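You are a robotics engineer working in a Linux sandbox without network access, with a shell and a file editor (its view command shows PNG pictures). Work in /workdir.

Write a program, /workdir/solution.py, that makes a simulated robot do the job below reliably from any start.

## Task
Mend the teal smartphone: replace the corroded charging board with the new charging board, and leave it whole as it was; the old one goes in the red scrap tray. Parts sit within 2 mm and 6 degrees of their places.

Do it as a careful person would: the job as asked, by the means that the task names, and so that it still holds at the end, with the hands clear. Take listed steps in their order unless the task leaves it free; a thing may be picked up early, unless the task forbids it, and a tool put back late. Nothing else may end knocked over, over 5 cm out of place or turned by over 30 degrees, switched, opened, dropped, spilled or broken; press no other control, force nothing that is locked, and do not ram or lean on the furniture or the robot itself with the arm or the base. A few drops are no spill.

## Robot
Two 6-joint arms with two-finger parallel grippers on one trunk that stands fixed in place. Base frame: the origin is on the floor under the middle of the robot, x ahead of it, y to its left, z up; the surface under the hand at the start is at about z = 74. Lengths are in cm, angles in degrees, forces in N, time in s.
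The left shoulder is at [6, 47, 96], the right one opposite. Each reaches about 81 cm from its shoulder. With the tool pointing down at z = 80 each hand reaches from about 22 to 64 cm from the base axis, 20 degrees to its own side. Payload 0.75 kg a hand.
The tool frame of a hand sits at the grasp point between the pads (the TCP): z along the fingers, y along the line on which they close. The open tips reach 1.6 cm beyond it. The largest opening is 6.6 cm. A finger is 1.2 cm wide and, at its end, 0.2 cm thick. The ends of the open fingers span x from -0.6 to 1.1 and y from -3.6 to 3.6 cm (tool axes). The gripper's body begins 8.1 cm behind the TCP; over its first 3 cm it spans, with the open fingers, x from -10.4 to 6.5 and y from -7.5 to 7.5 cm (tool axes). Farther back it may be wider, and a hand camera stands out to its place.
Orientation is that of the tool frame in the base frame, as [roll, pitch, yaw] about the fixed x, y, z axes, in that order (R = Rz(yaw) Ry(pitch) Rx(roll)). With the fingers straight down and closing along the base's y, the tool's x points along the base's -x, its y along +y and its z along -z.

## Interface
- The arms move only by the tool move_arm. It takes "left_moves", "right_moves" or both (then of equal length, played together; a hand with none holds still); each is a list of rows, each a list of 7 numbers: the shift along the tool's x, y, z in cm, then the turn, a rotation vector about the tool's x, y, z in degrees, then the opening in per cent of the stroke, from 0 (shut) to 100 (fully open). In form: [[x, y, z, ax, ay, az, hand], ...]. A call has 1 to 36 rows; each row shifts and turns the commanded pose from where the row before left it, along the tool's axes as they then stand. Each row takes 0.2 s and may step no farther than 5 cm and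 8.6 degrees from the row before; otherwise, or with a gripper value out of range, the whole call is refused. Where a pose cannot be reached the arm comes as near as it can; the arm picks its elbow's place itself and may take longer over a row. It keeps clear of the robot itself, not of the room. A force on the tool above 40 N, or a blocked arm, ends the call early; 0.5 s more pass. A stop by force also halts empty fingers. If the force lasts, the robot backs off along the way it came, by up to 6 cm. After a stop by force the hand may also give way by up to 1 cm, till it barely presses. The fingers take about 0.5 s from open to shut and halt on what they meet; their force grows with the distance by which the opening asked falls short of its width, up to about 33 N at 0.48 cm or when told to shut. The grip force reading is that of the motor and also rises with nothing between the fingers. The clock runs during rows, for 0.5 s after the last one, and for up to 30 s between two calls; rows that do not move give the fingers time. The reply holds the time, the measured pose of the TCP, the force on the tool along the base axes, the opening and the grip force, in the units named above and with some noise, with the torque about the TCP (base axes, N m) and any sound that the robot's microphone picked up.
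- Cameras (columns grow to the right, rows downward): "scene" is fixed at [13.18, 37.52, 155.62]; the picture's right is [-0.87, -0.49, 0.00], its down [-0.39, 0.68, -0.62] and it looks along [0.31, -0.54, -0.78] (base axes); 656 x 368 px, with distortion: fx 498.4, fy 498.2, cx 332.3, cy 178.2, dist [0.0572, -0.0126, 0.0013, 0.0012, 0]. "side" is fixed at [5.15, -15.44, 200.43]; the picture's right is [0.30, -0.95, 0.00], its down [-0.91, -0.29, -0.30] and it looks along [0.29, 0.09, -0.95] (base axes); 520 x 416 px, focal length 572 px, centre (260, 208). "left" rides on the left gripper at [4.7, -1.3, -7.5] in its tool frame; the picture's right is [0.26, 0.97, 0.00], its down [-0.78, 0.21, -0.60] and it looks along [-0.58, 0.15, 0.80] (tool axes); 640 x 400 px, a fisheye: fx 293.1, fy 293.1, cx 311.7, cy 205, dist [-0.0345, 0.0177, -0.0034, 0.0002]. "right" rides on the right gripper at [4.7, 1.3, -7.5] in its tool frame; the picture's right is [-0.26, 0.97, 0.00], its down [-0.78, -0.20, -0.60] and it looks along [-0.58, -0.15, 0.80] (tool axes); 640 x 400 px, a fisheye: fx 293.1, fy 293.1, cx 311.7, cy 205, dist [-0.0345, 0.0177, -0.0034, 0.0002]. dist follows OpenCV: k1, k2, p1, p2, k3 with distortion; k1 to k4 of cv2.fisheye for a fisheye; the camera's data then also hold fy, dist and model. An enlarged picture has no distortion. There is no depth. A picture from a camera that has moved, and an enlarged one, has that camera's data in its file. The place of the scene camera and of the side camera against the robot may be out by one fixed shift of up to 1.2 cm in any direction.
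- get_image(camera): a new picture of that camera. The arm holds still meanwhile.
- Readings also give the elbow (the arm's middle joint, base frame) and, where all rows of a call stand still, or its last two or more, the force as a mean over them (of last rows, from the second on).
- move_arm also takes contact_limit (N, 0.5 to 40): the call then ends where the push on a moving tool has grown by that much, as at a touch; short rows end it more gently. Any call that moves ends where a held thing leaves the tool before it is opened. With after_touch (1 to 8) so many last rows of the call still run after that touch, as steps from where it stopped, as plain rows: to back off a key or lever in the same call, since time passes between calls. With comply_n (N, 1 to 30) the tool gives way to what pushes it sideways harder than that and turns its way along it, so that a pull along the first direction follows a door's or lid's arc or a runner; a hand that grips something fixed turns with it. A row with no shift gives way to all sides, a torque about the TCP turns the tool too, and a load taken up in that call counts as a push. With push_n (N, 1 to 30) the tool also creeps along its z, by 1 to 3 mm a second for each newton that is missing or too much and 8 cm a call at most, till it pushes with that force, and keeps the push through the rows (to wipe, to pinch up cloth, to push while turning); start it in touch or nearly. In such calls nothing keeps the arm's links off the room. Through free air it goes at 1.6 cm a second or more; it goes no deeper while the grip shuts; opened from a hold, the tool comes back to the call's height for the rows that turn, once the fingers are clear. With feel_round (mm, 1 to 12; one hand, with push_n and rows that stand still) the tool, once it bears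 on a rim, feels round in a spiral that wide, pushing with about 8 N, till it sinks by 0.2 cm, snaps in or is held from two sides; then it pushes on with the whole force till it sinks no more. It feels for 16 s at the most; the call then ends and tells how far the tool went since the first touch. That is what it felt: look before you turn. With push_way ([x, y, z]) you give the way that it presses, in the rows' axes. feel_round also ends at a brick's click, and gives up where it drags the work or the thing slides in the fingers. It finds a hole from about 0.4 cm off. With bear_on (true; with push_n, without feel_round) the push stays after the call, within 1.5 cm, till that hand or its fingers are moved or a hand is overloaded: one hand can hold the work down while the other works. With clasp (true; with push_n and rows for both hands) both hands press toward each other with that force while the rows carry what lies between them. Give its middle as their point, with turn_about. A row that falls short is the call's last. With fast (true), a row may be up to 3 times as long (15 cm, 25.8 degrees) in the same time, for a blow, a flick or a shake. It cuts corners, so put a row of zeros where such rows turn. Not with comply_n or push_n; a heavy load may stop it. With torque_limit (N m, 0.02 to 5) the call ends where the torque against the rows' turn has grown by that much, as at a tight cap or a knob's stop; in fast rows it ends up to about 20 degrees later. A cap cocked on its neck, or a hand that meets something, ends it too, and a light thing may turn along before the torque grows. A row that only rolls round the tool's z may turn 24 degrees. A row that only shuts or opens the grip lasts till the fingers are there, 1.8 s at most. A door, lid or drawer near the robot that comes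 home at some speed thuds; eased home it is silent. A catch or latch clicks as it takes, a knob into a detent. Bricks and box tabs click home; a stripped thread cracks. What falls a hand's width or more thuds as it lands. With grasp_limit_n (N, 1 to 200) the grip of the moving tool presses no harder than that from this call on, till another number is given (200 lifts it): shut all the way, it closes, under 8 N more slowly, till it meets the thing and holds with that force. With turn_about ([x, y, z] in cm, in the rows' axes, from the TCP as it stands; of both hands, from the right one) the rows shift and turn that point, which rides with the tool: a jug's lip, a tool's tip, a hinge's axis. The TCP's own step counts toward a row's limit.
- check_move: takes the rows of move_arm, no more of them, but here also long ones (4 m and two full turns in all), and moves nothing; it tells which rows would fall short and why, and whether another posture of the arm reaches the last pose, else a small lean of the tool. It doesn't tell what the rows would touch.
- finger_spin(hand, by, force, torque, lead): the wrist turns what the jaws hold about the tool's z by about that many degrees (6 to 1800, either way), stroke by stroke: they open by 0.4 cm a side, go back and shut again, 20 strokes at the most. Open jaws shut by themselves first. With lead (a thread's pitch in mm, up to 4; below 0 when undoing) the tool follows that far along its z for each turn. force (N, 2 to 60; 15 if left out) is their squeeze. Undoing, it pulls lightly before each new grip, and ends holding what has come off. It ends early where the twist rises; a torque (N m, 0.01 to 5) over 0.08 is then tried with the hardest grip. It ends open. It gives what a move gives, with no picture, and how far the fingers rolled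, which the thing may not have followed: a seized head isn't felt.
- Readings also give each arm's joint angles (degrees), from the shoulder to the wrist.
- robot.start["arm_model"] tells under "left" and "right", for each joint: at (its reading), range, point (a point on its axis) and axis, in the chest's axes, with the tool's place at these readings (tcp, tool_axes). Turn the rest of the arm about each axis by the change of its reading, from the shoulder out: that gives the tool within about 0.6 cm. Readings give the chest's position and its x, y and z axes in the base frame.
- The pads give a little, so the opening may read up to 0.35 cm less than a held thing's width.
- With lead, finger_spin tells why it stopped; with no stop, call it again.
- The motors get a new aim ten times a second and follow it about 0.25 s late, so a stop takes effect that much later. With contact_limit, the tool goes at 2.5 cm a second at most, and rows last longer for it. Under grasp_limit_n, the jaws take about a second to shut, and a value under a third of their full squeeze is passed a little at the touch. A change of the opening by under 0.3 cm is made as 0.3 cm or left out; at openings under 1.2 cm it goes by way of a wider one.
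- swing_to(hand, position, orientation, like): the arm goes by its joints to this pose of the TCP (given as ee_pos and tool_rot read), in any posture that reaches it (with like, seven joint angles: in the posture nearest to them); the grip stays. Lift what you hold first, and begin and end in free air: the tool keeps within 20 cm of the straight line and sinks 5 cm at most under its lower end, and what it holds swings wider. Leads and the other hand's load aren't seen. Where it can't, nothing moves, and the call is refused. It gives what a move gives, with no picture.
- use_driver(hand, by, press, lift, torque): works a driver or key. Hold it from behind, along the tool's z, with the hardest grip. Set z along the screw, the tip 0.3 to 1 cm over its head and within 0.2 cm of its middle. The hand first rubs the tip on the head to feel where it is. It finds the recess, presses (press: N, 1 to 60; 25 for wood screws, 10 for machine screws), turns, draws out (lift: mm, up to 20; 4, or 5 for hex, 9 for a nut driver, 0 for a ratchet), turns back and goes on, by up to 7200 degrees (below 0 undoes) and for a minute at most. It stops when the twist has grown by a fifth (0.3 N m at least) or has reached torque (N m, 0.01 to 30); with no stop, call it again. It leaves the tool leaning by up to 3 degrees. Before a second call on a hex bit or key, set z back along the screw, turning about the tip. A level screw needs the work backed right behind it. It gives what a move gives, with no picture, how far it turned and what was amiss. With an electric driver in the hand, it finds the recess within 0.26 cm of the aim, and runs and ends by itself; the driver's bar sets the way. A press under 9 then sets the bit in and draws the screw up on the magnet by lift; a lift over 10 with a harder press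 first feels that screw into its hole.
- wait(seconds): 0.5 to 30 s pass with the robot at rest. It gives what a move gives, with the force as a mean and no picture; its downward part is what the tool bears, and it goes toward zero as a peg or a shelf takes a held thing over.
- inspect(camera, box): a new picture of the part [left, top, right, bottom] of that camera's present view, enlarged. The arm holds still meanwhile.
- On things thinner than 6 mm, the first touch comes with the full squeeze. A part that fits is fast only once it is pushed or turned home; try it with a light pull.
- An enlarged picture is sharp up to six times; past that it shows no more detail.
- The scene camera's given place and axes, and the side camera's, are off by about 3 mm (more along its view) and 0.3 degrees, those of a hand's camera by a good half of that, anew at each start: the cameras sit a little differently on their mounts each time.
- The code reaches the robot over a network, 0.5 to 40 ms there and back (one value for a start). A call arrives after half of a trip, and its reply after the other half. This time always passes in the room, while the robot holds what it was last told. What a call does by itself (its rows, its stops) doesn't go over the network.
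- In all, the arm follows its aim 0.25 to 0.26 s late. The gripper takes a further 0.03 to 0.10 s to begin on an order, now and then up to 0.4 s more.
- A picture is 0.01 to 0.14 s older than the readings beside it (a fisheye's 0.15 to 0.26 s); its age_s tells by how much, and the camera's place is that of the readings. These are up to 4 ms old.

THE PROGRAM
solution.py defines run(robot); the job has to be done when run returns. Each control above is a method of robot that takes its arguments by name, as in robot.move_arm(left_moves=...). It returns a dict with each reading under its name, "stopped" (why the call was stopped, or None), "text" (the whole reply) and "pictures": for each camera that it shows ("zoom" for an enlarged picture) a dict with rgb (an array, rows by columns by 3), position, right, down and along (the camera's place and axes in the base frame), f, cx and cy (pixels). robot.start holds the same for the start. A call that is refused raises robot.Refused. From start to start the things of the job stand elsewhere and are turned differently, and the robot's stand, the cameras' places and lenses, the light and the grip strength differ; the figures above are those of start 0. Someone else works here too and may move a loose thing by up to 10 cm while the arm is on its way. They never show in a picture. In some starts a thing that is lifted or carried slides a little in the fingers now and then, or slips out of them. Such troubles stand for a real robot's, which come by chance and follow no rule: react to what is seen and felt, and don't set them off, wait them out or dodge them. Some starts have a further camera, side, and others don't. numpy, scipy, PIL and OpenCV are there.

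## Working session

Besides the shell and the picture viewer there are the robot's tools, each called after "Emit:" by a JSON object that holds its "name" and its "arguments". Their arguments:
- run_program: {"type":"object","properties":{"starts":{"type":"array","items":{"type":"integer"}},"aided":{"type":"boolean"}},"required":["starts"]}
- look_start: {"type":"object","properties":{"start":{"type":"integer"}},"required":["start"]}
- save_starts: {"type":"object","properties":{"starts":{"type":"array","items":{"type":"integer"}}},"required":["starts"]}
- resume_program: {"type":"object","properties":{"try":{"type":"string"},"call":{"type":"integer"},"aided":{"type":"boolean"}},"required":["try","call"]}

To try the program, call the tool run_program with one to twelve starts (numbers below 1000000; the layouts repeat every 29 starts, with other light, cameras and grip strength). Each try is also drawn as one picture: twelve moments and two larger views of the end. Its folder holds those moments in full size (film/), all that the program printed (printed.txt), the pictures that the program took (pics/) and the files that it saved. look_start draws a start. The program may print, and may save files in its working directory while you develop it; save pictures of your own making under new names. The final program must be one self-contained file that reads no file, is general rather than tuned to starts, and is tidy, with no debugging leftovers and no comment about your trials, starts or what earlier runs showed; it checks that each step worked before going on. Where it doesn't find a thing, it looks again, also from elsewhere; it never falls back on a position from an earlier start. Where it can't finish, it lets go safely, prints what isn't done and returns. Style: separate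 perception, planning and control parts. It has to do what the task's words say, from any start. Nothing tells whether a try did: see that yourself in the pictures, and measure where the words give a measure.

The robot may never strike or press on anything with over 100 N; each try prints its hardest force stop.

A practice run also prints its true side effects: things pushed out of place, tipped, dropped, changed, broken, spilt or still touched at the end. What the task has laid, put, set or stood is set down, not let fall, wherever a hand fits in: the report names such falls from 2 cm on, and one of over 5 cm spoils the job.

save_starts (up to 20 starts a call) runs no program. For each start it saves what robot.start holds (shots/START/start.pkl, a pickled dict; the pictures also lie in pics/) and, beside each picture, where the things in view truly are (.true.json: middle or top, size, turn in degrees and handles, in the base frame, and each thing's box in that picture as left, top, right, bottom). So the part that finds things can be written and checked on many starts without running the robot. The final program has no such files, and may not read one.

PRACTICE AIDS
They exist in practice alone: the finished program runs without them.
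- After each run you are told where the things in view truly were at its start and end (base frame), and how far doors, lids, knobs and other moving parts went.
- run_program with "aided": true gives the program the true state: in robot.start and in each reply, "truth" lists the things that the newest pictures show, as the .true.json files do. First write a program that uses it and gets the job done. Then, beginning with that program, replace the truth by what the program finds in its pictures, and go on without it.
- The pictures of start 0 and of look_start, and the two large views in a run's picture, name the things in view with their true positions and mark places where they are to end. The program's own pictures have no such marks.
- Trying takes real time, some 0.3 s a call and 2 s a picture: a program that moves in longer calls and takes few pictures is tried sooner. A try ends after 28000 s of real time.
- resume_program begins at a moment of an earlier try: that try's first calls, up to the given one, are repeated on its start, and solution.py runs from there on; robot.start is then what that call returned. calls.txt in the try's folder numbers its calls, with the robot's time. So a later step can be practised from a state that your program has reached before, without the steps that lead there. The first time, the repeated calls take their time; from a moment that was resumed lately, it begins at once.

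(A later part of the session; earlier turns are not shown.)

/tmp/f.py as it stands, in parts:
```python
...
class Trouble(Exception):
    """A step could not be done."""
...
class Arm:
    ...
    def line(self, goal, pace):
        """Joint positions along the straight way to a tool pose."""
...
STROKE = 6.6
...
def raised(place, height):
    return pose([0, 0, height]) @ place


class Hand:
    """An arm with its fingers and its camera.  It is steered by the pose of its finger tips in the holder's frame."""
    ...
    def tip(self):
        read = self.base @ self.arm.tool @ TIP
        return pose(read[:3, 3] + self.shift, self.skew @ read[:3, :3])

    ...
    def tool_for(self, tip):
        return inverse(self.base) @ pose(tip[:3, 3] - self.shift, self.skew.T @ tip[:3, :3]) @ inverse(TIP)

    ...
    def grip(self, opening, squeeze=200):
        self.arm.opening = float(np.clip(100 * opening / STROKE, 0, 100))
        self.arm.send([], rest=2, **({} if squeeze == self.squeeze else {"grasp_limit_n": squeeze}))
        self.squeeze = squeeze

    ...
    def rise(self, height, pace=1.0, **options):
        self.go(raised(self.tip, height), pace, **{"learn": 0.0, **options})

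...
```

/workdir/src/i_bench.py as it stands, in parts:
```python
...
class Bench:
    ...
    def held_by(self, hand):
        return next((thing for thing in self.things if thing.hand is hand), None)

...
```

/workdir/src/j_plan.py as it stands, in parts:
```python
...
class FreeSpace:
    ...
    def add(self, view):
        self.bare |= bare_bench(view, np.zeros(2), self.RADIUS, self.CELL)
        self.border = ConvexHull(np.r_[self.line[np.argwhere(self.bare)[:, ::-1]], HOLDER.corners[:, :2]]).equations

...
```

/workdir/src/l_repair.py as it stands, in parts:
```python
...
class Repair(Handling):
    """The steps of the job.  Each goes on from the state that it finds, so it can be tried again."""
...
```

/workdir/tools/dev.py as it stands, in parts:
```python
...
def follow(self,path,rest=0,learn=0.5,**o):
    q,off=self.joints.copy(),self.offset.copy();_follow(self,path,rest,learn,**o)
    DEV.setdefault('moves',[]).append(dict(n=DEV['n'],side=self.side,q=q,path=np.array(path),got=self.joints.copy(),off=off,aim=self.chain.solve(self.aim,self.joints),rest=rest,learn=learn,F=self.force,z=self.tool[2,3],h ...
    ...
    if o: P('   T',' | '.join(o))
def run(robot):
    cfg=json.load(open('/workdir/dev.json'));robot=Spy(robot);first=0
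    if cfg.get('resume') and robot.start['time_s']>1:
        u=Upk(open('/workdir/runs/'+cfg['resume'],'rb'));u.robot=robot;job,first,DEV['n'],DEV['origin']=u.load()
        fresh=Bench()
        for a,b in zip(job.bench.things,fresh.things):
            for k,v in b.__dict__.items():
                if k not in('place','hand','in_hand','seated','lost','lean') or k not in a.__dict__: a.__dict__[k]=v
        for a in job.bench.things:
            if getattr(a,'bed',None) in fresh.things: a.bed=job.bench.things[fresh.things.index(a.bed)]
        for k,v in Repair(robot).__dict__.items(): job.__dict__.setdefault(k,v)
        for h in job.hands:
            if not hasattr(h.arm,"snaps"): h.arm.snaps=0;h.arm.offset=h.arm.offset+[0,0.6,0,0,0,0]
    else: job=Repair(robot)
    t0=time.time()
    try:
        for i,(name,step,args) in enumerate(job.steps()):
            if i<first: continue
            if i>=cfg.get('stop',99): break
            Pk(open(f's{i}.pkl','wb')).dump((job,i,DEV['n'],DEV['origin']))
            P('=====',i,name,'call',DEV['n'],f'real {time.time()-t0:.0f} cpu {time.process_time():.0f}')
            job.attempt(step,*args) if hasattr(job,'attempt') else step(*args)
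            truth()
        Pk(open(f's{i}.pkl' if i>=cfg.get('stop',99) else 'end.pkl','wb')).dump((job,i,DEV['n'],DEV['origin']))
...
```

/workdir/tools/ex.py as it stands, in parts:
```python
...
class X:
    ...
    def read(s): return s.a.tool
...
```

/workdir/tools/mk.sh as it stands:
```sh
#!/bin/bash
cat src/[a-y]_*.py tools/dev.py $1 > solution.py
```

```bash
cd /workdir; for d in runs/03[2-9]_* runs/04*; do [ -f $d/out.txt ] && awk -v d=$(basename $d) '/TROUBLE/ && /left the tool|slipped/{on=1; r=$8} on && /^ +T /{print d, "row", r, $0; on=0}' $d/out.txt; done | sed 's/  */ /g' | cut -c1-150; sed -n 1,42p tools/dev.py | cut -c1-200
```

```text
032_start134 row in T battery -0.6,0.1,0.8 y2 t4 z0.4 | cable -0.9,-0.8,0.5 y0 t0 z0.3
038_start154 row in T new -5,0,0.5 y0 t0 z0.3 | battery -9.2,2,-0.1 y3 t22 z-1.4
038_start155 row in T cover -16.7,-3.6,-0.9 y-1 t0 z-1.4 | battery -8.4,-1.5,0.4 y0 t14 z-0.5
038_start163 row in T cable -4.7,19.9,-1.2 y0 t0 z-1.4
039_start156 row in T battery -0.9,-0.1,0.6 y0 t0 z0.4 | guard -19.5,3.5,-1.2 y45 t0 z-1.4
039_start163 row in T old 6.4,12.1,-0.8 y5 t0 z-1.0
039_start164 row in T coil -1.1,-4.4,0 y0 t27 z-1.4
041_start2002 row row T old 3.7,11.5,-0.8 y22 t0 z-1.0
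041_start2005 row row T battery -0.9,-0.1,0.6 y0 t0 z0.4 | coil -18.3,-27.9,-1.1 y-2 t0 z-1.4
041_start2007 row row T cover -16.8,0.3,-0.9 y1 t0 z-1.4 | guard -9.4,0.5,-1.2 y96 t180 z-1.4
041_start2009 row row T coil -2.4,1.1,1 y-2 t10 z0.3 | guard -5,-0.6,1 y1 t0 z0.8
041_start2011 row row T coil -16.5,-11.2,-1.1 y-2 t0 z-1.4 | cable -20,-10.3,-1.2 y68 t0 z-1.4
042_start2015 row row T spk -5,1.6,0.8 y0 t0 z0.4 | guard -14.2,8.1,-1.2 y80 t0 z-1.4
042_start2020 row row T new -5,0,0.5 y0 t0 z0.3
import pickle,json,os,time,traceback
np.set_printoptions(precision=2,suppress=True,linewidth=220)
DEV={'n':0,'pic':0,'fits':[],'calls':[],'truth':{},'origin':None}
def P(*a):
    with open('out.txt','a') as f: print(*a,file=f)
def log(*a):
    out=[]
    for x in a:
        if isinstance(x,Hand):
            T=x.tip;x=f"| {x.side[0]} tip {T[:3,3]} F {x.arm.force.round(0)} gap {x.arm.gap} off {(x.arm.chain.solve(x.arm.aim,x.arm.joints)-x.arm.joints)[1:3].round(1)}"
        elif isinstance(x,np.ndarray) and x.shape==(4,4): x=f"{x[:3,3]} yaw {yaw_of(x):.1f}"
        elif isinstance(x,float): x=round(x,2)
        out.append(x)
    if out[0]=='   misfit':
        t=open('out.txt').read();open('out.txt','w').write(t[:-1]+' ~ '+str(out[1])+'\n');return
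    P(DEV['n'],*out)
class Spy:
    def __init__(s,robot): s.r=robot; s.start=robot.start; s.Refused=robot.Refused
    def __getattr__(s,n):
        def f(**k):
            r=getattr(s.r,n)(**k); DEV['n']+=1; DEV['pic']+=len(r.get('pictures') or {})>0
            DEV['calls'].append((n,k,{a:b for a,b in r.items() if a!='pictures'}))
            for t in r.get('truth',[]): DEV['truth'][t['name']]=(DEV['n'],t)
            x=[l for l in r['text'].split('\n') if l.startswith(('heard','stopped','felt'))]
            if x or r.get('stopped'): P(DEV['n'],'  !!',x,r.get('stopped'))
            return r
        return f
def _names(L):
    g={id(v):k for k,v in globals().items() if isinstance(v,Body)};g.update({id(FINGERS[k]):k for k in(-1,1)})
    return [(g.get(id(b),'?'),p.copy()) for b,p in L]
_fit=fit
def fit(view,movers,others,vague,pivot,spread,reach=0.3,twist=0.0):
    t=time.process_time();r=_fit(view,movers,others,vague,pivot,spread,reach,twist)
    m=_names(movers);d=step_of(inverse(pivot)@r.motion@pivot)
    DEV['fits'].append(dict(call=DEV['n'],pose=view.pose.copy(),movers=m,others=_names(others),vague=_names(vague),pivot=pivot.copy(),spread=spread,reach=reach,twist=twist,motion=r.motion,support=r.su
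    if reach<0.75 and twist!=6 and r.support<(0.5 if m[0][0] in('HOLDER','FRAME') else 0.62) and DEV['n']>4: P(DEV['n'],f'    fit#{len(DEV["fits"])-1}',m[0][0],f'r{reach:.1f} {r.support:.2f}/{r.count}
    return r
_follow=Arm.follow
def follow(self,path,rest=0,learn=0.5,**o):
    q,off=self.joints.copy(),self.offset.copy();_follow(self,path,rest,learn,**o)
    DEV.setdefault('moves',[]).append(dict(n=DEV['n'],side=self.side,q=q,path=np.array(path),got=self.joints.copy(),off=off,aim=self.chain.solve(self.aim,self.joints),rest=rest,learn=learn,F=self.forc
Arm.follow=follow
```

```bash
cd /workdir; python3 - <<'E'
s=open('tools/dev.py').read()
s=s.replace("def run(robot):",'''def inject(job,cfg,robot):
    """practice only: let go of carried parts at random, to exercise the recovery"""
    rng=np.random.default_rng(int(abs(robot.start['left_ee_pos'][0]*1000+robot.start['right_ee_pos'][1]*77))+cfg.get('seed',0));done=set();_travel=Hand.travel
    def travel(self,tip,floor):
        part=job.bench.held_by(self)
        if part and np.linalg.norm((tip-self.tip)[:2,3])>3 and len(done)<cfg.get('most',4) and part.name not in done and rng.random()<cfg['slip']*cfg.get('weights',{}).get(part.name,1):
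            done.add(part.name)
            if self.tip[2,3]<floor-0.4: self.rise(floor-self.tip[2,3])
            path=self.arm.line(self.tool_for(raised(tip,max(0,floor-tip[2,3]))),2.0);k=int(rng.integers(0,max(1,len(path)-1)))
            if k: self.arm.follow(path[:k],learn=0.0)
            self.arm.opening=min(100.,100*(part.grip.width+0.5)/STROKE);self.arm.follow(path[k:k+3],learn=0.0);self.grip(0,self.squeeze)
            raise Trouble(f'INJECTED slip of the {part.name}')
        return _travel(self,tip,floor)
    if cfg.get('slip'): Hand.travel=travel
    if cfg.get('hook'): exec(open('/workdir/tools/'+cfg['hook']).read(),{**globals(),'job':job})
def run(robot):''')
s=s.replace("    t0=time.time()\n","    t0=time.time();inject(job,cfg,robot)\n")
open('tools/dev.py','w').write(s)
E
cat > tools/hook_jam.py <<'E'
_press=job.press;_seated=job.is_seated;n={'press':0,'coil':0}
def press(hand,part,point):
    n['press']+=1
    if n['press']>2: _press(hand,part,point)
def is_seated(hand,part,slack):
    r=_seated(hand,part,slack)
    if 'coil' in part.name and not n['coil']: n['coil']=1;part.seated=r=False
    return r
job.press=press;job.is_seated=is_seated
E
tools/mk.sh; echo '{"resume":"042_start2019/s14.pkl","hook":"hook_jam.py"}' > dev.json
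```

```text
(no output)
```

Emit:
{"name": "resume_program", "arguments": {"try": "042_start2019", "call": 557, "aided": true}}

```text
start 2019: the program ran to its end; ended at 629 s after 3 calls; force stops 0; side effects: none; picture: runs/044_start2019/film.png
truly, at the start (base frame, cm): new charging board middle [38.0, 13.0, 75.3], turned -90.0 degrees; smartphone frame middle [43.8, 0.5, 76.0], turned -90.0 degrees; teal back cover middle [43.8, 0.5, 76.3], turned -90.0 degrees; scrap top [49.7, 12.4, 74.4], turned -112.0 degrees; display module middle [40.5, -26.2, 75.3], turned -90.0 degrees; round loudspeaker middle [51.0, -26.2, 75.4], turned -90.0 degrees; earpiece capsule middle [40.5, -32.3, 75.3], turned -90.0 degrees; red scrap tray middle [49.7, 12.4, 75.1], turned -112.0 degrees; white torch lamp middle [40.5, -37.0, 75.4], turned -90.0 degrees; grey chassis middle [53.0, -34.0, 75.7], turned -90.0 degrees; smartphone leaflet middle [72.1, -3.2, 87.3], turned -84.0 degrees; rubber keypad middle [40.5, -43.0, 75.4], turned -90.0 degrees
truly, at the end (base frame, cm): new charging board middle [38.8, 0.5, 75.9], turned -90.0 degrees; white battery middle [42.9, 0.5, 76.0], turned -90.0 degrees; square loudspeaker middle [38.8, 2.1, 76.2], turned -90.0 degrees; charging coil middle [43.0, 0.6, 76.2], turned -90.0 degrees; smartphone frame middle [43.8, 0.5, 76.0], turned -90.0 degrees; amber link cable middle [42.8, -0.3, 75.9], turned -90.0 degrees; connector guard middle [38.8, -0.1, 76.4], turned -90.0 degrees; teal back cover middle [29.0, 0.5, 74.5], turned -179.0 degrees; corroded charging board middle [49.8, 12.2, 74.6], turned -119.0 degrees; scrap top [49.8, 12.3, 74.4], turned -112.0 degrees; white torch lamp middle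 [40.5, -37.0, 75.4], turned -90.0 degrees; rubber keypad middle [40.5, -43.0, 75.4], turned -90.0 degrees; earpiece capsule middle [40.5, -32.3, 75.3], turned -90.0 degrees; display module middle [40.5, -26.2, 75.3], turned -90.0 degrees; grey chassis middle [53.0, -34.0, 75.7], turned -90.0 degrees; front housing middle [53.0, -43.0, 75.6], turned -90.0 degrees
FAILED PicklingError("Can't pickle <function press at 0x7fd6ddcac860>: import of module '<run_path>' failed")
```

```bash
cd /workdir; grep "TROUBLE\|check\| T \|lies\|grip \|heard\|FAILED\|END" runs/044_start2019/out.txt | sed 's/  */ /g' | cut -c1-120; echo '{"slip":0.14,"most":4,"weights":{"connector guard":2,"loudspeaker":2,"new board":1.5}}' > dev.json
```

```text
FAILED Traceback (most recent call last):
```

```bash
cd /workdir; cat > tools/hook_jam.py <<'E'
_press=Repair.press;_seated=Repair.is_seated;n={'press':0,'coil':0}
def press(self,hand,part,point):
    n['press']+=1
    if n['press']>2: _press(self,hand,part,point)
def is_seated(self,hand,part,slack):
    r=_seated(self,hand,part,slack)
    if 'coil' in part.name and not n['coil']: n['coil']=1;part.seated=r=False
    return r
Repair.press=press;Repair.is_seated=is_seated
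E
echo '{"resume":"042_start2019/s14.pkl","hook":"hook_jam.py"}' > dev.json
```

```text
(no output)
```

Emit:
{"name": "resume_program", "arguments": {"try": "042_start2019", "call": 557, "aided": true}}

```text
start 2019: the program ran to its end; ended at 845 s after 200 calls; force stops 0; side effects: none; picture: runs/045_start2019/film.png
truly, at the start (base frame, cm): new charging board middle [38.0, 13.0, 75.3], turned -90.0 degrees; smartphone frame middle [43.8, 0.5, 76.0], turned -90.0 degrees; teal back cover middle [43.8, 0.5, 76.3], turned -90.0 degrees; scrap top [49.7, 12.4, 74.4], turned -112.0 degrees; display module middle [40.5, -26.2, 75.3], turned -90.0 degrees; round loudspeaker middle [51.0, -26.2, 75.4], turned -90.0 degrees; earpiece capsule middle [40.5, -32.3, 75.3], turned -90.0 degrees; red scrap tray middle [49.7, 12.4, 75.1], turned -112.0 degrees; white torch lamp middle [40.5, -37.0, 75.4], turned -90.0 degrees; grey chassis middle [53.0, -34.0, 75.7], turned -90.0 degrees; smartphone leaflet middle [72.1, -3.2, 87.3], turned -84.0 degrees; rubber keypad middle [40.5, -43.0, 75.4], turned -90.0 degrees
truly, at the end (base frame, cm): new charging board middle [38.8, 0.5, 75.9], turned -90.0 degrees; white battery middle [42.9, 0.5, 76.0], turned -90.0 degrees; charging coil middle [43.0, 0.5, 76.2], turned -90.0 degrees; smartphone frame middle [43.8, 0.5, 76.0], turned -90.0 degrees; teal back cover middle [43.8, 0.5, 76.3], turned -90.0 degrees; corroded charging board middle [49.8, 12.2, 74.6], turned -119.0 degrees; scrap top [49.8, 12.3, 74.4], turned -112.0 degrees; white torch lamp middle [40.5, -37.0, 75.4], turned -90.0 degrees; rubber keypad middle [40.5, -43.0, 75.4], turned -90.0 degrees; earpiece capsule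 middle [40.5, -32.3, 75.3], turned -90.0 degrees; display module middle [40.5, -26.2, 75.3], turned -90.0 degrees; grey chassis middle [53.0, -34.0, 75.7], turned -90.0 degrees; front housing middle [53.0, -43.0, 75.6], turned -90.0 degrees; round loudspeaker middle [51.0, -26.2, 75.4], turned -90.0 degrees; red scrap tray middle [49.8, 12.3, 75.1], turned -112.0 degrees; green main board middle [53.0, -63.0, 75.3], turned -90.0 degrees
Trying again: the back cover did not snap home.
```

```bash
cd /workdir; grep "TROUBLE\|check\| T \|lies\|grip \|heard\|FAILED\|END" runs/045_start2019/out.txt | sed 's/  */ /g' | cut -c1-120; echo '{"slip":0.14,"most":4,"weights":{"connector guard":2,"loudspeaker":2,"new board":1.5}}' > dev.json
```

```text
572 grip 15 0 1.4 [0.05 0.04 0.24] | l tip [-14.75 1.68 -1.21] F [ 3. -4. -0.] gap 5.71 off [-1.1 0.1]
607 check back cover True 0.0 ~ [ 0.1 -0.03 0.09]
 T new -5,0,0.5 y0 t0 z0.3 | battery -0.9,0,0.6 y0 t0 z0.4 | spk -5,1.6,0.8 y0 t0 z0.4 | coil -0.8,0.1,0.8 y0 t0 z0.6 | 
607 TROUBLE the back cover did not snap home
622 grip 15 0 0.8 [ 0.08 0.1 -0.01] | l tip [-1.37 0.05 0.99] F [-12. 17. 0.] gap 5.73 off [-0.5 0.4]
628 spot check back cover 5460 0 0
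639 lies back cover [-14.77 0.2 -0.81] -90.73 0.66
646 check charging coil True 0.0 ~ [-0.03 0.06 0.01]
 T cover -14.9,0.1,-0.9 y269 t0 z-1.4
660 grip 15 0 0.8 [-0.02 -0.16 -0.02] | l tip [-0.69 -0.1 0.95] F [ 10. -14. 0.] gap 4.96 off [-0.7 0.5]
685 check charging coil True 0.0 ~ [-0.03 0.05 0.04]
 T coil -0.8,0,0.8 y0 t0 z0.6
706 grip 15 0 1.4 [-0.08 -0.01 0.23] | l tip [-14.92 1.58 -1.19] F [ 8. -14. -0.] gap 5.71 off [-1.2 0.3]
741 check back cover True 0.0 ~ [0.06 0.03 0.1 ]
 T cover 0,0,1.1 y0 t0 z0.6
753 !! ['heard: snap'] None
 T cover 0,0,0.9 y0 t0 z0.5
END call 754 real 318
```

Emit:
{"name": "run_program", "arguments": {"starts": [2023,2024,2025,2026,2027,2028,2029,2030,2031,2032,2033,2034], "aided": true}}

```text
start 2023: the program ran to its end; ended at 1537 s after 1074 calls; force stops 0; side effects: none; picture: runs/046_start2023/film.png
truly, at the start (base frame, cm): new charging board middle [43.0, 3.0, 75.3], turned -90.0 degrees; smartphone frame middle [48.8, -9.5, 76.0], turned -90.0 degrees; teal back cover middle [48.8, -9.5, 76.3], turned -90.0 degrees; scrap top [52.6, 2.9, 74.4], turned -56.0 degrees; display module middle [45.5, -36.2, 75.3], turned -90.0 degrees; earpiece capsule middle [45.5, -42.3, 75.3], turned -90.0 degrees; red scrap tray middle [52.6, 2.9, 75.1], turned -56.0 degrees; round loudspeaker middle [56.0, -36.2, 75.4], turned -90.0 degrees; white torch lamp middle [45.5, -47.0, 75.4], turned -90.0 degrees; grey chassis middle [58.0, -44.0, 75.7], turned -90.0 degrees
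truly, at the end (base frame, cm): new charging board middle [43.8, -9.5, 75.9], turned -90.0 degrees; white battery middle [47.8, -9.5, 76.0], turned -90.0 degrees; square loudspeaker middle [43.8, -7.9, 76.2], turned -90.0 degrees; charging coil middle [35.4, -4.2, 74.8], turned -142.0 degrees; smartphone frame middle [48.8, -9.5, 75.9], turned -90.0 degrees; amber link cable middle [47.8, -10.3, 75.9], turned -90.0 degrees; connector guard middle [38.3, -12.8, 74.2], turned -52.0 degrees; teal back cover middle [28.9, -4.8, 74.5], turned -114.0 degrees; corroded charging board middle [54.0, 4.9, 74.6], turned -61.0 degrees; scrap top [52.8, 3.5, 74.4], turned -56.0 degrees; display module middle [45.5, -36.2, 75.3], turned -90.0 degrees; earpiece capsule middle [45.5, -42.3, 75.3], turned -90.0 degrees; white torch lamp middle [45.5, -47.0, 75.4], turned -90.0 degrees; rubber keypad middle [45.5, -53.0, 75.4], turned -90.0 degrees; round loudspeaker middle [56.0, -36.2, 75.4], turned -90.0 degrees; grey chassis middle [58.0, -44.0, 75.7], turned -90.0 degrees
Trying again: INJECTED slip of the charging coil.
Trying again: INJECTED slip of the corroded board.
Trying again: the fingers do not come down beside the corroded board.
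Trying again: the fingers do not come down beside the corroded board.
Trying again: INJECTED slip of the loudspeaker.
Trying again: the loudspeaker did not drop into its seat.
Trying again: the loudspeaker is not where it was.
Trying again: the loudspeaker is not where it was.
Trying again: INJECTED slip of the connector guard.
Trying again: the connector guard is not to be seen.
Trying again: the connector guard is not to be seen.
Trying again: the connector guard is not to be seen.
Trying again: the connector guard is not to be seen.
Trying again: the connector guard is not to be seen.
FAILED Trouble('the connector guard is not to be seen')

start 2024: the program ran to its end; ended at 995 s after 836 calls; force stops 0; side effects: none; picture: runs/046_start2024/film.png
truly, at the start (base frame, cm): new charging board middle [38.0, 8.0, 75.3], turned -90.0 degrees; smartphone frame middle [43.8, -4.5, 76.0], turned -90.0 degrees; teal back cover middle [43.8, -4.5, 76.3], turned -90.0 degrees; scrap top [47.9, 8.3, 74.4], turned 152.0 degrees; red scrap tray middle [47.9, 8.3, 75.1], turned 152.0 degrees; display module middle [40.5, -31.2, 75.3], turned -90.0 degrees; earpiece capsule middle [40.5, -37.3, 75.3], turned -90.0 degrees; round loudspeaker middle [51.0, -31.2, 75.4], turned -90.0 degrees; white torch lamp middle [40.5, -42.0, 75.4], turned -90.0 degrees; grey chassis middle [53.0, -39.0, 75.7], turned -90.0 degrees; smartphone leaflet middle [70.6, -7.5, 87.3], turned -98.0 degrees; rubber keypad middle [40.5, -48.0, 75.4], turned -90.0 degrees
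truly, at the end (base frame, cm): new charging board middle [38.7, -4.6, 75.9], turned -90.0 degrees; white battery middle [42.9, -4.5, 76.0], turned -90.0 degrees; square loudspeaker middle [38.8, -3.0, 76.2], turned -90.0 degrees; charging coil middle [42.9, -4.6, 76.2], turned -90.0 degrees; smartphone frame middle [43.8, -4.5, 76.0], turned -90.0 degrees; amber link cable middle [42.8, -5.3, 75.9], turned -91.0 degrees; connector guard middle [38.8, -5.1, 76.4], turned -89.0 degrees; teal back cover middle [43.8, -4.5, 76.3], turned -90.0 degrees; corroded charging board middle [47.6, 9.4, 74.6], turned -120.0 degrees; scrap top [48.0, 8.2, 74.4], turned 152.0 degrees; earpiece capsule middle [40.5, -37.3, 75.3], turned -90.0 degrees; white torch lamp middle [40.5, -42.0, 75.4], turned -90.0 degrees; display module middle [40.5, -31.2, 75.3], turned -90.0 degrees; rubber keypad middle [40.5, -48.0, 75.4], turned -90.0 degrees; round loudspeaker middle [51.0, -31.2, 75.4], turned -90.0 degrees; grey chassis middle [53.0, -39.0, 75.7], turned -90.0 degrees
Trying again: INJECTED slip of the connector guard.
Trying again: INJECTED slip of the battery.
Trying again: INJECTED slip of the link cable.
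Trying again: INJECTED slip of the new board.
Trying again: the battery did not drop into its seat.
Trying again: the fingers did not close well on the battery.
Trying again: the connector guard is not where it was.

start 2025: the program ran to its end; ended at 1159 s after 673 calls; force stops 0; side effects: sp scrap was pushed out of place; picture: runs/046_start2025/film.png
truly, at the start (base frame, cm): new charging board middle [38.0, 13.0, 75.3], turned -90.0 degrees; smartphone frame middle [43.8, 0.5, 76.0], turned -90.0 degrees; teal back cover middle [43.8, 0.5, 76.3], turned -90.0 degrees; scrap top [48.5, 14.5, 74.4], turned -90.0 degrees; display module middle [40.5, -26.2, 75.3], turned -90.0 degrees; red scrap tray middle [48.5, 14.5, 75.1], turned -90.0 degrees; earpiece capsule middle [40.5, -32.3, 75.3], turned -90.0 degrees; round loudspeaker middle [51.0, -26.2, 75.4], turned -90.0 degrees; white torch lamp middle [40.5, -37.0, 75.4], turned -90.0 degrees; grey chassis middle [53.0, -34.0, 75.7], turned -90.0 degrees; rubber keypad middle [40.5, -43.0, 75.4], turned -90.0 degrees; smartphone leaflet middle [71.2, -3.5, 87.3], turned -84.0 degrees
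truly, at the end (base frame, cm): new charging board middle [38.0, 13.0, 75.3], turned -90.0 degrees; white battery middle [30.0, 0.7, 74.2], turned -91.0 degrees; square loudspeaker middle [24.8, 10.4, 74.4], turned -90.0 degrees; charging coil middle [28.9, -10.0, 74.3], turned 180.0 degrees; smartphone frame middle [53.3, 15.0, 76.5], turned -95.0 degrees; amber link cable middle [28.9, -4.9, 74.2], turned -90.0 degrees; connector guard middle [35.8, 20.8, 74.2], turned -1.0 degrees; teal back cover middle [30.4, 15.4, 74.5], turned 2.0 degrees; corroded charging board middle [48.6, 14.8, 77.5], turned -90.0 degrees; scrap top [49.9, 21.3, 74.4], turned -55.0 degrees; white torch lamp middle [40.5, -37.0, 75.4], turned -90.0 degrees; rubber keypad middle [40.5, -43.0, 75.4], turned -90.0 degrees; earpiece capsule middle [40.5, -32.3, 75.3], turned -90.0 degrees; display module middle [40.5, -26.2, 75.3], turned -90.0 degrees; grey chassis middle [53.0, -34.0, 75.7], turned -90.0 degrees; front housing middle [53.0, -43.0, 75.6], turned -90.0 degrees
Trying again: INJECTED slip of the back cover.
Trying again: INJECTED slip of the link cable.
Trying again: the scrap tray is not where it was.
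Trying again: INJECTED slip of the corroded board.
Trying again: the corroded board is not to be seen.
Trying again: the corroded board is not to be seen.
Trying again: the corroded board is not to be seen.
Trying again: the corroded board is not to be seen.
FAILED Trouble('the corroded board is not to be seen')

start 2026: the program ran to its end; ended at 685 s after 379 calls; force stops 0; side effects: none; picture: runs/046_start2026/film.png
truly, at the start (base frame, cm): new charging board middle [43.0, 8.0, 75.3], turned -90.0 degrees; smartphone frame middle [48.8, -4.5, 76.0], turned -90.0 degrees; teal back cover middle [48.8, -4.5, 76.3], turned -90.0 degrees; scrap top [53.5, 9.5, 74.4], turned -90.0 degrees; display module middle [45.5, -31.2, 75.3], turned -90.0 degrees; red scrap tray middle [53.5, 9.5, 75.1], turned -90.0 degrees; earpiece capsule middle [45.5, -37.3, 75.3], turned -90.0 degrees; round loudspeaker middle [56.0, -31.2, 75.4], turned -90.0 degrees; white torch lamp middle [45.5, -42.0, 75.4], turned -90.0 degrees; grey chassis middle [58.0, -39.0, 75.7], turned -90.0 degrees; rubber keypad middle [45.5, -48.0, 75.4], turned -90.0 degrees
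truly, at the end (base frame, cm): new charging board middle [43.0, 8.0, 75.3], turned -90.0 degrees; white battery middle [47.9, -4.5, 76.0], turned -90.0 degrees; square loudspeaker middle [43.8, -2.9, 76.2], turned -90.0 degrees; charging coil middle [38.4, -12.6, 74.3], turned -90.0 degrees; smartphone frame middle [48.8, -4.5, 76.0], turned -90.0 degrees; amber link cable middle [47.8, -5.3, 75.9], turned -90.0 degrees; connector guard middle [32.1, -2.1, 75.1], turned -17.0 degrees; teal back cover middle [32.6, -4.8, 74.5], turned -92.0 degrees; corroded charging board middle [43.8, -4.5, 75.9], turned -90.0 degrees; scrap top [53.5, 9.5, 74.4], turned -90.0 degrees; earpiece capsule middle [45.5, -37.3, 75.3], turned -90.0 degrees; white torch lamp middle [45.5, -42.0, 75.4], turned -90.0 degrees; display module middle [45.5, -31.2, 75.3], turned -90.0 degrees; rubber keypad middle [45.5, -48.0, 75.4], turned -90.0 degrees; round loudspeaker middle [56.0, -31.2, 75.4], turned -90.0 degrees; grey chassis middle [58.0, -39.0, 75.7], turned -90.0 degrees
Trying again: INJECTED slip of the back cover.
Trying again: INJECTED slip of the charging coil.
Trying again: INJECTED slip of the connector guard.
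Trying again: the connector guard is not to be seen.
Trying again: the connector guard is not to be seen.
Trying again: the connector guard is not to be seen.
Trying again: the connector guard is not to be seen.
Trying again: the connector guard is not to be seen.
FAILED Trouble('the connector guard is not to be seen')

start 2027: the program ran to its end; ended at 1262 s after 800 calls; force stops 1, the hardest at 40 N; side effects: none; picture: runs/046_start2027/film.png
truly, at the start (base frame, cm): new charging board middle [38.0, 8.0, 75.3], turned -90.0 degrees; smartphone frame middle [43.8, -4.5, 76.0], turned -90.0 degrees; teal back cover middle [43.8, -4.5, 76.3], turned -90.0 degrees; scrap top [48.5, 9.5, 74.4], turned -90.0 degrees; display module middle [40.5, -31.2, 75.3], turned -90.0 degrees; round loudspeaker middle [51.0, -31.2, 75.4], turned -90.0 degrees; earpiece capsule middle [40.5, -37.3, 75.3], turned -90.0 degrees; white torch lamp middle [40.5, -42.0, 75.4], turned -90.0 degrees; grey chassis middle [53.0, -39.0, 75.7], turned -90.0 degrees; rubber keypad middle [40.5, -48.0, 75.4], turned -90.0 degrees; smartphone leaflet middle [67.2, -4.7, 87.3], turned -92.0 degrees; red scrap tray middle [48.5, 9.5, 75.1], turned -90.0 degrees; front housing middle [53.0, -48.0, 75.6], turned -90.0 degrees
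truly, at the end (base frame, cm): new charging board middle [39.0, 11.8, 74.8], turned -103.0 degrees; white battery middle [37.3, 3.3, 74.6], turned 83.0 degrees; square loudspeaker middle [34.9, 0.0, 74.4], turned -99.0 degrees; charging coil middle [29.6, 3.8, 74.3], turned 0.0 degrees; smartphone frame middle [43.8, -4.5, 76.0], turned -90.0 degrees; amber link cable middle [29.9, -21.2, 74.2], turned -91.0 degrees; connector guard middle [33.3, -25.5, 74.2], turned 0.0 degrees; teal back cover middle [35.4, -9.3, 75.7], turned 34.0 degrees; corroded charging board middle [31.7, -1.2, 74.2], turned 166.0 degrees; scrap top [48.5, 9.5, 74.4], turned -90.0 degrees; earpiece capsule middle [40.5, -37.3, 75.3], turned -90.0 degrees; white torch lamp middle [40.5, -42.0, 75.4], turned -90.0 degrees; display module middle [40.5, -31.2, 75.3], turned -90.0 degrees; rubber keypad middle [40.5, -48.0, 75.4], turned -90.0 degrees; round loudspeaker middle [51.0, -31.2, 75.4], turned -90.0 degrees; grey chassis middle [53.0, -39.0, 75.7], turned -90.0 degrees
Trying again: INJECTED slip of the back cover.
Trying again: the fingers did not close well on the connector guard.
Trying again: the fingers did not close well on the connector guard.
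Trying again: the fingers did not close well on the connector guard.
Trying again: the fingers did not close well on the connector guard.
Trying again: the fingers did not close well on the connector guard.
Trying again: INJECTED slip of the loudspeaker.
Trying again: INJECTED slip of the battery.
Trying again: INJECTED slip of the corroded board.
Trying again: the corroded board is not to be seen.
Trying again: the corroded board is not to be seen.
Trying again: the corroded board is not to be seen.
Trying again: the corroded board is not to be seen.
Trying again: the corroded board is not to be seen.
FAILED Trouble('the corroded board is not to be seen')

start 2028: the program ran to its end; ended at 483 s after 406 calls; force stops 2, the hardest at 40 N; side effects: none; picture: runs/046_start2028/film.png
truly, at the start (base frame, cm): new charging board middle [43.0, 8.0, 75.3], turned -90.0 degrees; smartphone frame middle [48.8, -4.5, 76.0], turned -90.0 degrees; teal back cover middle [48.8, -4.5, 76.3], turned -90.0 degrees; scrap top [53.5, 9.5, 74.4], turned -90.0 degrees; display module middle [45.5, -31.2, 75.3], turned -90.0 degrees; red scrap tray middle [53.5, 9.5, 75.1], turned -90.0 degrees; earpiece capsule middle [45.5, -37.3, 75.3], turned -90.0 degrees; round loudspeaker middle [56.0, -31.2, 75.4], turned -90.0 degrees; white torch lamp middle [45.5, -42.0, 75.4], turned -90.0 degrees; grey chassis middle [58.0, -39.0, 75.7], turned -90.0 degrees; rubber keypad middle [45.5, -48.0, 75.4], turned -90.0 degrees; smartphone leaflet middle [74.5, -8.6, 87.3], turned -84.0 degrees; front housing middle [58.0, -48.0, 75.6], turned -90.0 degrees
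truly, at the end (base frame, cm): new charging board middle [43.0, 8.0, 75.3], turned -90.0 degrees; white battery middle [49.0, -10.0, 75.1], turned 90.0 degrees; square loudspeaker middle [32.8, -18.5, 74.4], turned -91.0 degrees; charging coil middle [36.9, -16.3, 74.3], turned -92.0 degrees; smartphone frame middle [48.8, -4.5, 76.0], turned -90.0 degrees; amber link cable middle [47.8, -5.3, 75.9], turned -90.0 degrees; connector guard middle [29.5, 0.4, 74.2], turned -57.0 degrees; teal back cover middle [32.2, -5.3, 74.5], turned -89.0 degrees; corroded charging board middle [43.8, -4.5, 75.9], turned -89.0 degrees; scrap top [53.5, 9.5, 74.4], turned -90.0 degrees; earpiece capsule middle [45.5, -37.3, 75.3], turned -90.0 degrees; white torch lamp middle [45.5, -42.0, 75.4], turned -90.0 degrees; display module middle [45.5, -31.2, 75.3], turned -90.0 degrees; rubber keypad middle [45.5, -48.0, 75.4], turned -90.0 degrees; round loudspeaker middle [56.0, -31.2, 75.4], turned -90.0 degrees; grey chassis middle [58.0, -39.0, 75.7], turned -90.0 degrees
Trying again: INJECTED slip of the back cover.
Trying again: the right arm stopped in row 19 (right hand): the held thing left the tool; the commanded pose is now the measured one.
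Trying again: the fingers did not close well on the battery.
Trying again: the fingers did not close well on the battery.
Trying again: the fingers did not close well on the battery.
Trying again: the fingers did not close well on the battery.
Trying again: the fingers did not close well on the battery.
Trying again: the fingers did not close well on the battery.
FAILED Trouble('the right arm stopped in row 3 (right hand): the force on the tool passed its limit at 40 N (the readings are from after the stop); the commanded pose is now the measured one')
While letting go: the right arm stopped in row 4 (right hand): the force on the tool passed its limit at 40 N (the readings are from after the stop); the commanded pose is now the measured one.

start 2029: the program ran to its end; ended at 1173 s after 658 calls; force stops 1, the hardest at 40 N; side effects: none; picture: runs/046_start2029/film.png
truly, at the start (base frame, cm): new charging board middle [38.0, 8.0, 75.3], turned -90.0 degrees; smartphone frame middle [43.8, -4.5, 76.0], turned -90.0 degrees; teal back cover middle [43.8, -4.5, 76.3], turned -90.0 degrees; scrap top [49.6, 5.0, 74.4], turned -179.0 degrees; display module middle [40.5, -31.2, 75.3], turned -90.0 degrees; red scrap tray middle [49.6, 5.0, 75.1], turned -179.0 degrees; earpiece capsule middle [40.5, -37.3, 75.3], turned -90.0 degrees; round loudspeaker middle [51.0, -31.2, 75.4], turned -90.0 degrees; white torch lamp middle [40.5, -42.0, 75.4], turned -90.0 degrees; grey chassis middle [53.0, -39.0, 75.7], turned -90.0 degrees; rubber keypad middle [40.5, -48.0, 75.4], turned -90.0 degrees
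truly, at the end (base frame, cm): new charging board middle [31.0, -4.2, 74.4], turned -23.0 degrees; white battery middle [26.9, -2.3, 74.2], turned -91.0 degrees; square loudspeaker middle [33.5, -25.2, 74.4], turned -90.0 degrees; charging coil middle [30.2, 3.7, 74.3], turned 0.0 degrees; smartphone frame middle [43.8, -4.5, 76.0], turned -90.0 degrees; amber link cable middle [27.5, -16.1, 75.1], turned -91.0 degrees; connector guard middle [25.0, 3.4, 74.2], turned 0.0 degrees; teal back cover middle [29.1, -12.5, 74.5], turned 0.0 degrees; corroded charging board middle [50.2, 4.7, 74.6], turned -150.0 degrees; scrap top [49.6, 5.0, 74.4], turned -179.0 degrees; earpiece capsule middle [40.5, -37.3, 75.3], turned -90.0 degrees; white torch lamp middle [40.5, -42.0, 75.4], turned -90.0 degrees; display module middle [40.5, -31.2, 75.3], turned -90.0 degrees; rubber keypad middle [40.5, -48.0, 75.4], turned -90.0 degrees; round loudspeaker middle [51.0, -31.2, 75.4], turned -90.0 degrees; grey chassis middle [53.0, -39.0, 75.7], turned -90.0 degrees
Trying again: the fingers did not close well on the charging coil.
Trying again: INJECTED slip of the link cable.
Trying again: the right arm stopped in row 12 (right hand): the held thing left the tool; the commanded pose is now the measured one.
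Trying again: the right arm stopped in row 3 (right hand): the force on the tool passed its limit at 40 N (the readings are from after the stop); the commanded pose is now the measured one.
Trying again: INJECTED slip of the new board.
Trying again: the new board is not to be seen.
Trying again: the new board is not to be seen.
Trying again: the new board is not to be seen.
Trying again: the new board is not to be seen.
FAILED Trouble('the new board is not to be seen')

start 2030: the program ran to its end; ended at 807 s after 718 calls; force stops 0; side effects: none; picture: runs/046_start2030/film.png
truly, at the start (base frame, cm): new charging board middle [43.0, 8.0, 75.3], turned -90.0 degrees; smartphone frame middle [48.8, -4.5, 76.0], turned -90.0 degrees; teal back cover middle [48.8, -4.5, 76.3], turned -90.0 degrees; scrap top [34.6, -7.0, 74.4], turned -84.0 degrees; display module middle [45.5, -31.2, 75.3], turned -90.0 degrees; red scrap tray middle [34.6, -7.0, 75.1], turned -84.0 degrees; earpiece capsule middle [45.5, -37.3, 75.3], turned -90.0 degrees; round loudspeaker middle [56.0, -31.2, 75.4], turned -90.0 degrees; white torch lamp middle [45.5, -42.0, 75.4], turned -90.0 degrees; grey chassis middle [58.0, -39.0, 75.7], turned -90.0 degrees; rubber keypad middle [45.5, -48.0, 75.4], turned -90.0 degrees; smartphone leaflet middle [72.4, -6.9, 87.3], turned -93.0 degrees
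truly, at the end (base frame, cm): new charging board middle [43.8, -4.5, 75.9], turned -90.0 degrees; white battery middle [47.9, -4.5, 76.0], turned -90.0 degrees; square loudspeaker middle [43.8, -3.0, 76.2], turned -90.0 degrees; charging coil middle [48.0, -4.5, 76.2], turned -90.0 degrees; smartphone frame middle [48.8, -4.5, 76.0], turned -90.0 degrees; connector guard middle [43.8, -5.1, 76.4], turned -90.0 degrees; teal back cover middle [48.8, -4.5, 76.3], turned -90.0 degrees; corroded charging board middle [34.9, -7.0, 74.6], turned -90.0 degrees; scrap top [34.6, -7.0, 74.4], turned -84.0 degrees; earpiece capsule middle [45.5, -37.3, 75.3], turned -90.0 degrees; white torch lamp middle [45.5, -42.0, 75.4], turned -90.0 degrees; display module middle [45.5, -31.2, 75.3], turned -90.0 degrees; rubber keypad middle [45.5, -48.0, 75.4], turned -90.0 degrees; round loudspeaker middle [56.0, -31.2, 75.4], turned -90.0 degrees; grey chassis middle [58.0, -39.0, 75.7], turned -90.0 degrees; front housing middle [58.0, -48.0, 75.6], turned -90.0 degrees
Trying again: INJECTED slip of the back cover.
Trying again: INJECTED slip of the connector guard.
Trying again: INJECTED slip of the new board.

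start 2031: the program ran to its end; ended at 1242 s after 920 calls; force stops 0; side effects: none; picture: runs/046_start2031/film.png
truly, at the start (base frame, cm): new charging board middle [38.0, 18.0, 75.3], turned -90.0 degrees; smartphone frame middle [43.8, 5.5, 76.0], turned -90.0 degrees; teal back cover middle [43.8, 5.5, 76.3], turned -90.0 degrees; scrap top [48.5, 19.5, 74.4], turned -90.0 degrees; red scrap tray middle [48.5, 19.5, 75.1], turned -90.0 degrees; display module middle [40.5, -21.2, 75.3], turned -90.0 degrees; smartphone leaflet middle [71.0, 5.8, 87.3], turned -89.0 degrees; earpiece capsule middle [40.5, -27.3, 75.3], turned -90.0 degrees; round loudspeaker middle [51.0, -21.2, 75.4], turned -90.0 degrees; white torch lamp middle [40.5, -32.0, 75.4], turned -90.0 degrees; grey chassis middle [53.0, -29.0, 75.7], turned -90.0 degrees
truly, at the end (base frame, cm): new charging board middle [38.8, 5.5, 75.9], turned -89.0 degrees; smartphone frame middle [43.8, 5.5, 76.0], turned -90.0 degrees; teal back cover middle [43.8, 5.5, 76.3], turned -90.0 degrees; corroded charging board middle [48.4, 19.5, 74.6], turned -90.0 degrees; scrap top [48.5, 19.5, 74.4], turned -90.0 degrees; rubber keypad middle [40.5, -38.0, 75.4], turned -90.0 degrees; white torch lamp middle [40.5, -32.0, 75.4], turned -90.0 degrees; earpiece capsule middle [40.5, -27.3, 75.3], turned -90.0 degrees; display module middle [40.5, -21.2, 75.3], turned -90.0 degrees; front housing middle [53.0, -38.0, 75.6], turned -90.0 degrees; grey chassis middle [53.0, -29.0, 75.7], turned -90.0 degrees; round loudspeaker middle [51.0, -21.2, 75.4], turned -90.0 degrees; red scrap tray middle [48.5, 19.5, 75.1], turned -90.0 degrees; green main board middle [53.0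, -58.0, 75.3], turned -90.0 degrees; yellow battery middle [40.5, -72.2, 75.4], turned -90.0 degrees; keypad phone leaflet middle [74.4, -48.0, 87.3], turned -90.0 degrees
Trying again: INJECTED slip of the charging coil.
Trying again: INJECTED slip of the link cable.
Trying again: the fingers do not come down beside the charging coil.
Trying again: the charging coil is not where it was.
Trying again: the charging coil is not where it was.
Trying again: the charging coil is not where it was.
Trying again: the charging coil is not where it was.
Trying again: the charging coil is not where it was.

start 2032: the program ran to its end; ended at 801 s after 714 calls; force stops 0; side effects: none; picture: runs/046_start2032/film.png
truly, at the start (base frame, cm): new charging board middle [38.0, 13.0, 75.3], turned -90.0 degrees; smartphone frame middle [43.8, 0.5, 76.0], turned -90.0 degrees; teal back cover middle [43.8, 0.5, 76.3], turned -90.0 degrees; scrap top [48.5, 14.5, 74.4], turned -90.0 degrees; display module middle [40.5, -26.2, 75.3], turned -90.0 degrees; earpiece capsule middle [40.5, -32.3, 75.3], turned -90.0 degrees; red scrap tray middle [48.5, 14.5, 75.1], turned -90.0 degrees; round loudspeaker middle [51.0, -26.2, 75.4], turned -90.0 degrees; white torch lamp middle [40.5, -37.0, 75.4], turned -90.0 degrees; grey chassis middle [53.0, -34.0, 75.7], turned -90.0 degrees; rubber keypad middle [40.5, -43.0, 75.4], turned -90.0 degrees; smartphone leaflet middle [72.2, -1.3, 87.3], turned -91.0 degrees
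truly, at the end (base frame, cm): new charging board middle [38.8, 0.5, 75.9], turned -90.0 degrees; white battery middle [42.9, 0.5, 76.0], turned -90.0 degrees; square loudspeaker middle [38.8, 2.0, 76.2], turned -90.0 degrees; charging coil middle [43.0, 0.4, 76.2], turned -90.0 degrees; smartphone frame middle [43.8, 0.5, 76.0], turned -90.0 degrees; amber link cable middle [42.8, -0.3, 75.9], turned -89.0 degrees; connector guard middle [38.8, 0.0, 76.4], turned -90.0 degrees; teal back cover middle [43.8, 0.5, 76.3], turned -90.0 degrees; corroded charging board middle [48.5, 14.5, 74.6], turned -90.0 degrees; scrap top [48.5, 14.5, 74.4], turned -90.0 degrees; white torch lamp middle [40.5, -37.0, 75.4], turned -90.0 degrees; earpiece capsule middle [40.5, -32.3, 75.3], turned -90.0 degrees; rubber keypad middle [40.5, -43.0, 75.4], turned -90.0 degrees; display module middle [40.5, -26.2, 75.3], turned -90.0 degrees; grey chassis middle [53.0, -34.0, 75.7], turned -90.0 degrees; round loudspeaker middle [51.0, -26.2, 75.4], turned -90.0 degrees
Trying again: INJECTED slip of the loudspeaker.
Trying again: INJECTED slip of the battery.
Trying again: the fingers do not come down beside the loudspeaker.
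Trying again: the fingers do not come down beside the loudspeaker.
Trying again: INJECTED slip of the connector guard.

start 2033: the program ran to its end; ended at 1173 s after 960 calls; force stops 0; side effects: none; picture: runs/046_start2033/film.png
truly, at the start (base frame, cm): new charging board middle [43.0, 3.0, 75.3], turned -90.0 degrees; smartphone frame middle [48.8, -9.5, 76.0], turned -90.0 degrees; teal back cover middle [48.8, -9.5, 76.3], turned -90.0 degrees; scrap top [53.5, 4.5, 74.4], turned -90.0 degrees; display module middle [45.5, -36.2, 75.3], turned -90.0 degrees; red scrap tray middle [53.5, 4.5, 75.1], turned -90.0 degrees; earpiece capsule middle [45.5, -42.3, 75.3], turned -90.0 degrees; round loudspeaker middle [56.0, -36.2, 75.4], turned -90.0 degrees; white torch lamp middle [45.5, -47.0, 75.4], turned -90.0 degrees; grey chassis middle [58.0, -44.0, 75.7], turned -90.0 degrees; rubber keypad middle [45.5, -53.0, 75.4], turned -90.0 degrees
truly, at the end (base frame, cm): new charging board middle [43.8, -9.5, 75.9], turned -90.0 degrees; smartphone frame middle [48.8, -9.5, 76.0], turned -90.0 degrees; connector guard middle [43.8, -10.1, 76.4], turned -90.0 degrees; teal back cover middle [48.8, -9.5, 76.3], turned -90.0 degrees; corroded charging board middle [53.6, 7.9, 74.6], turned -94.0 degrees; scrap top [53.4, 4.6, 74.4], turned -90.0 degrees; display module middle [45.5, -36.2, 75.3], turned -90.0 degrees; earpiece capsule middle [45.5, -42.3, 75.3], turned -90.0 degrees; white torch lamp middle [45.5, -47.0, 75.4], turned -90.0 degrees; rubber keypad middle [45.5, -53.0, 75.4], turned -90.0 degrees; round loudspeaker middle [56.0, -36.2, 75.4], turned -90.0 degrees; grey chassis middle [58.0, -44.0, 75.7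], turned -90.0 degrees; front housing middle [58.0, -53.0, 75.6], turned -90.0 degrees; red scrap tray middle [53.4, 4.6, 75.1], turned -90.0 degrees
Trying again: INJECTED slip of the connector guard.
Trying again: the corroded board is not where it was.
Trying again: the corroded board is not where it was.
Trying again: INJECTED slip of the corroded board.
Trying again: the scrap tray is not where it was.
Trying again: the scrap tray is not where it was.
Trying again: the corroded board is not where it was.
Trying again: the charging coil did not drop into its seat.
Trying again: INJECTED slip of the back cover.

start 2034: the program ran to its end; ended at 741 s after 429 calls; force stops 0; side effects: none; picture: runs/046_start2034/film.png
truly, at the start (base frame, cm): new charging board middle [38.0, 8.0, 75.3], turned -90.0 degrees; smartphone frame middle [43.8, -4.5, 76.0], turned -90.0 degrees; teal back cover middle [43.8, -4.5, 76.3], turned -90.0 degrees; scrap top [30.1, 4.9, 74.4], turned 100.0 degrees; display module middle [40.5, -31.2, 75.3], turned -90.0 degrees; round loudspeaker middle [51.0, -31.2, 75.4], turned -90.0 degrees; earpiece capsule middle [40.5, -37.3, 75.3], turned -90.0 degrees; grey chassis middle [53.0, -39.0, 75.7], turned -90.0 degrees; red scrap tray middle [30.1, 4.9, 75.1], turned 100.0 degrees; white torch lamp middle [40.5, -42.0, 75.4], turned -90.0 degrees; rubber keypad middle [40.5, -48.0, 75.4], turned -90.0 degrees; front housing middle [53.0, -48.0, 75.6], turned -90.0 degrees; smartphone leaflet middle [70.7, -6.4, 87.3], turned -85.0 degrees
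truly, at the end (base frame, cm): new charging board middle [38.0, 8.0, 75.3], turned -90.0 degrees; white battery middle [42.9, -4.6, 76.0], turned -90.0 degrees; square loudspeaker middle [38.8, -3.0, 76.2], turned -90.0 degrees; charging coil middle [25.4, -24.5, 74.3], turned -89.0 degrees; smartphone frame middle [43.8, -4.5, 76.0], turned -90.0 degrees; amber link cable middle [42.8, -5.3, 75.9], turned -90.0 degrees; connector guard middle [38.0, -14.4, 75.3], turned -62.0 degrees; teal back cover middle [29.3, -14.2, 74.5], turned 1.0 degrees; corroded charging board middle [38.8, -4.5, 75.9], turned -90.0 degrees; scrap top [30.1, 4.9, 74.4], turned 100.0 degrees; earpiece capsule middle [40.5, -37.3, 75.3], turned -90.0 degrees; white torch lamp middle [40.5, -42.0, 75.4], turned -90.0 degrees; display module middle [40.5, -31.2, 75.3], turned -90.0 degrees; rubber keypad middle [40.5, -48.0, 75.4], turned -90.0 degrees; round loudspeaker middle [51.0, -31.2, 75.4], turned -90.0 degrees; grey chassis middle [53.0, -39.0, 75.7], turned -90.0 degrees
Trying again: INJECTED slip of the connector guard.
Trying again: the connector guard is not to be seen.
Trying again: the connector guard is not to be seen.
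Trying again: the connector guard is not to be seen.
Trying again: the connector guard is not to be seen.
Trying again: the connector guard is not to be seen.
FAILED Trouble('the connector guard is not to be seen')
```

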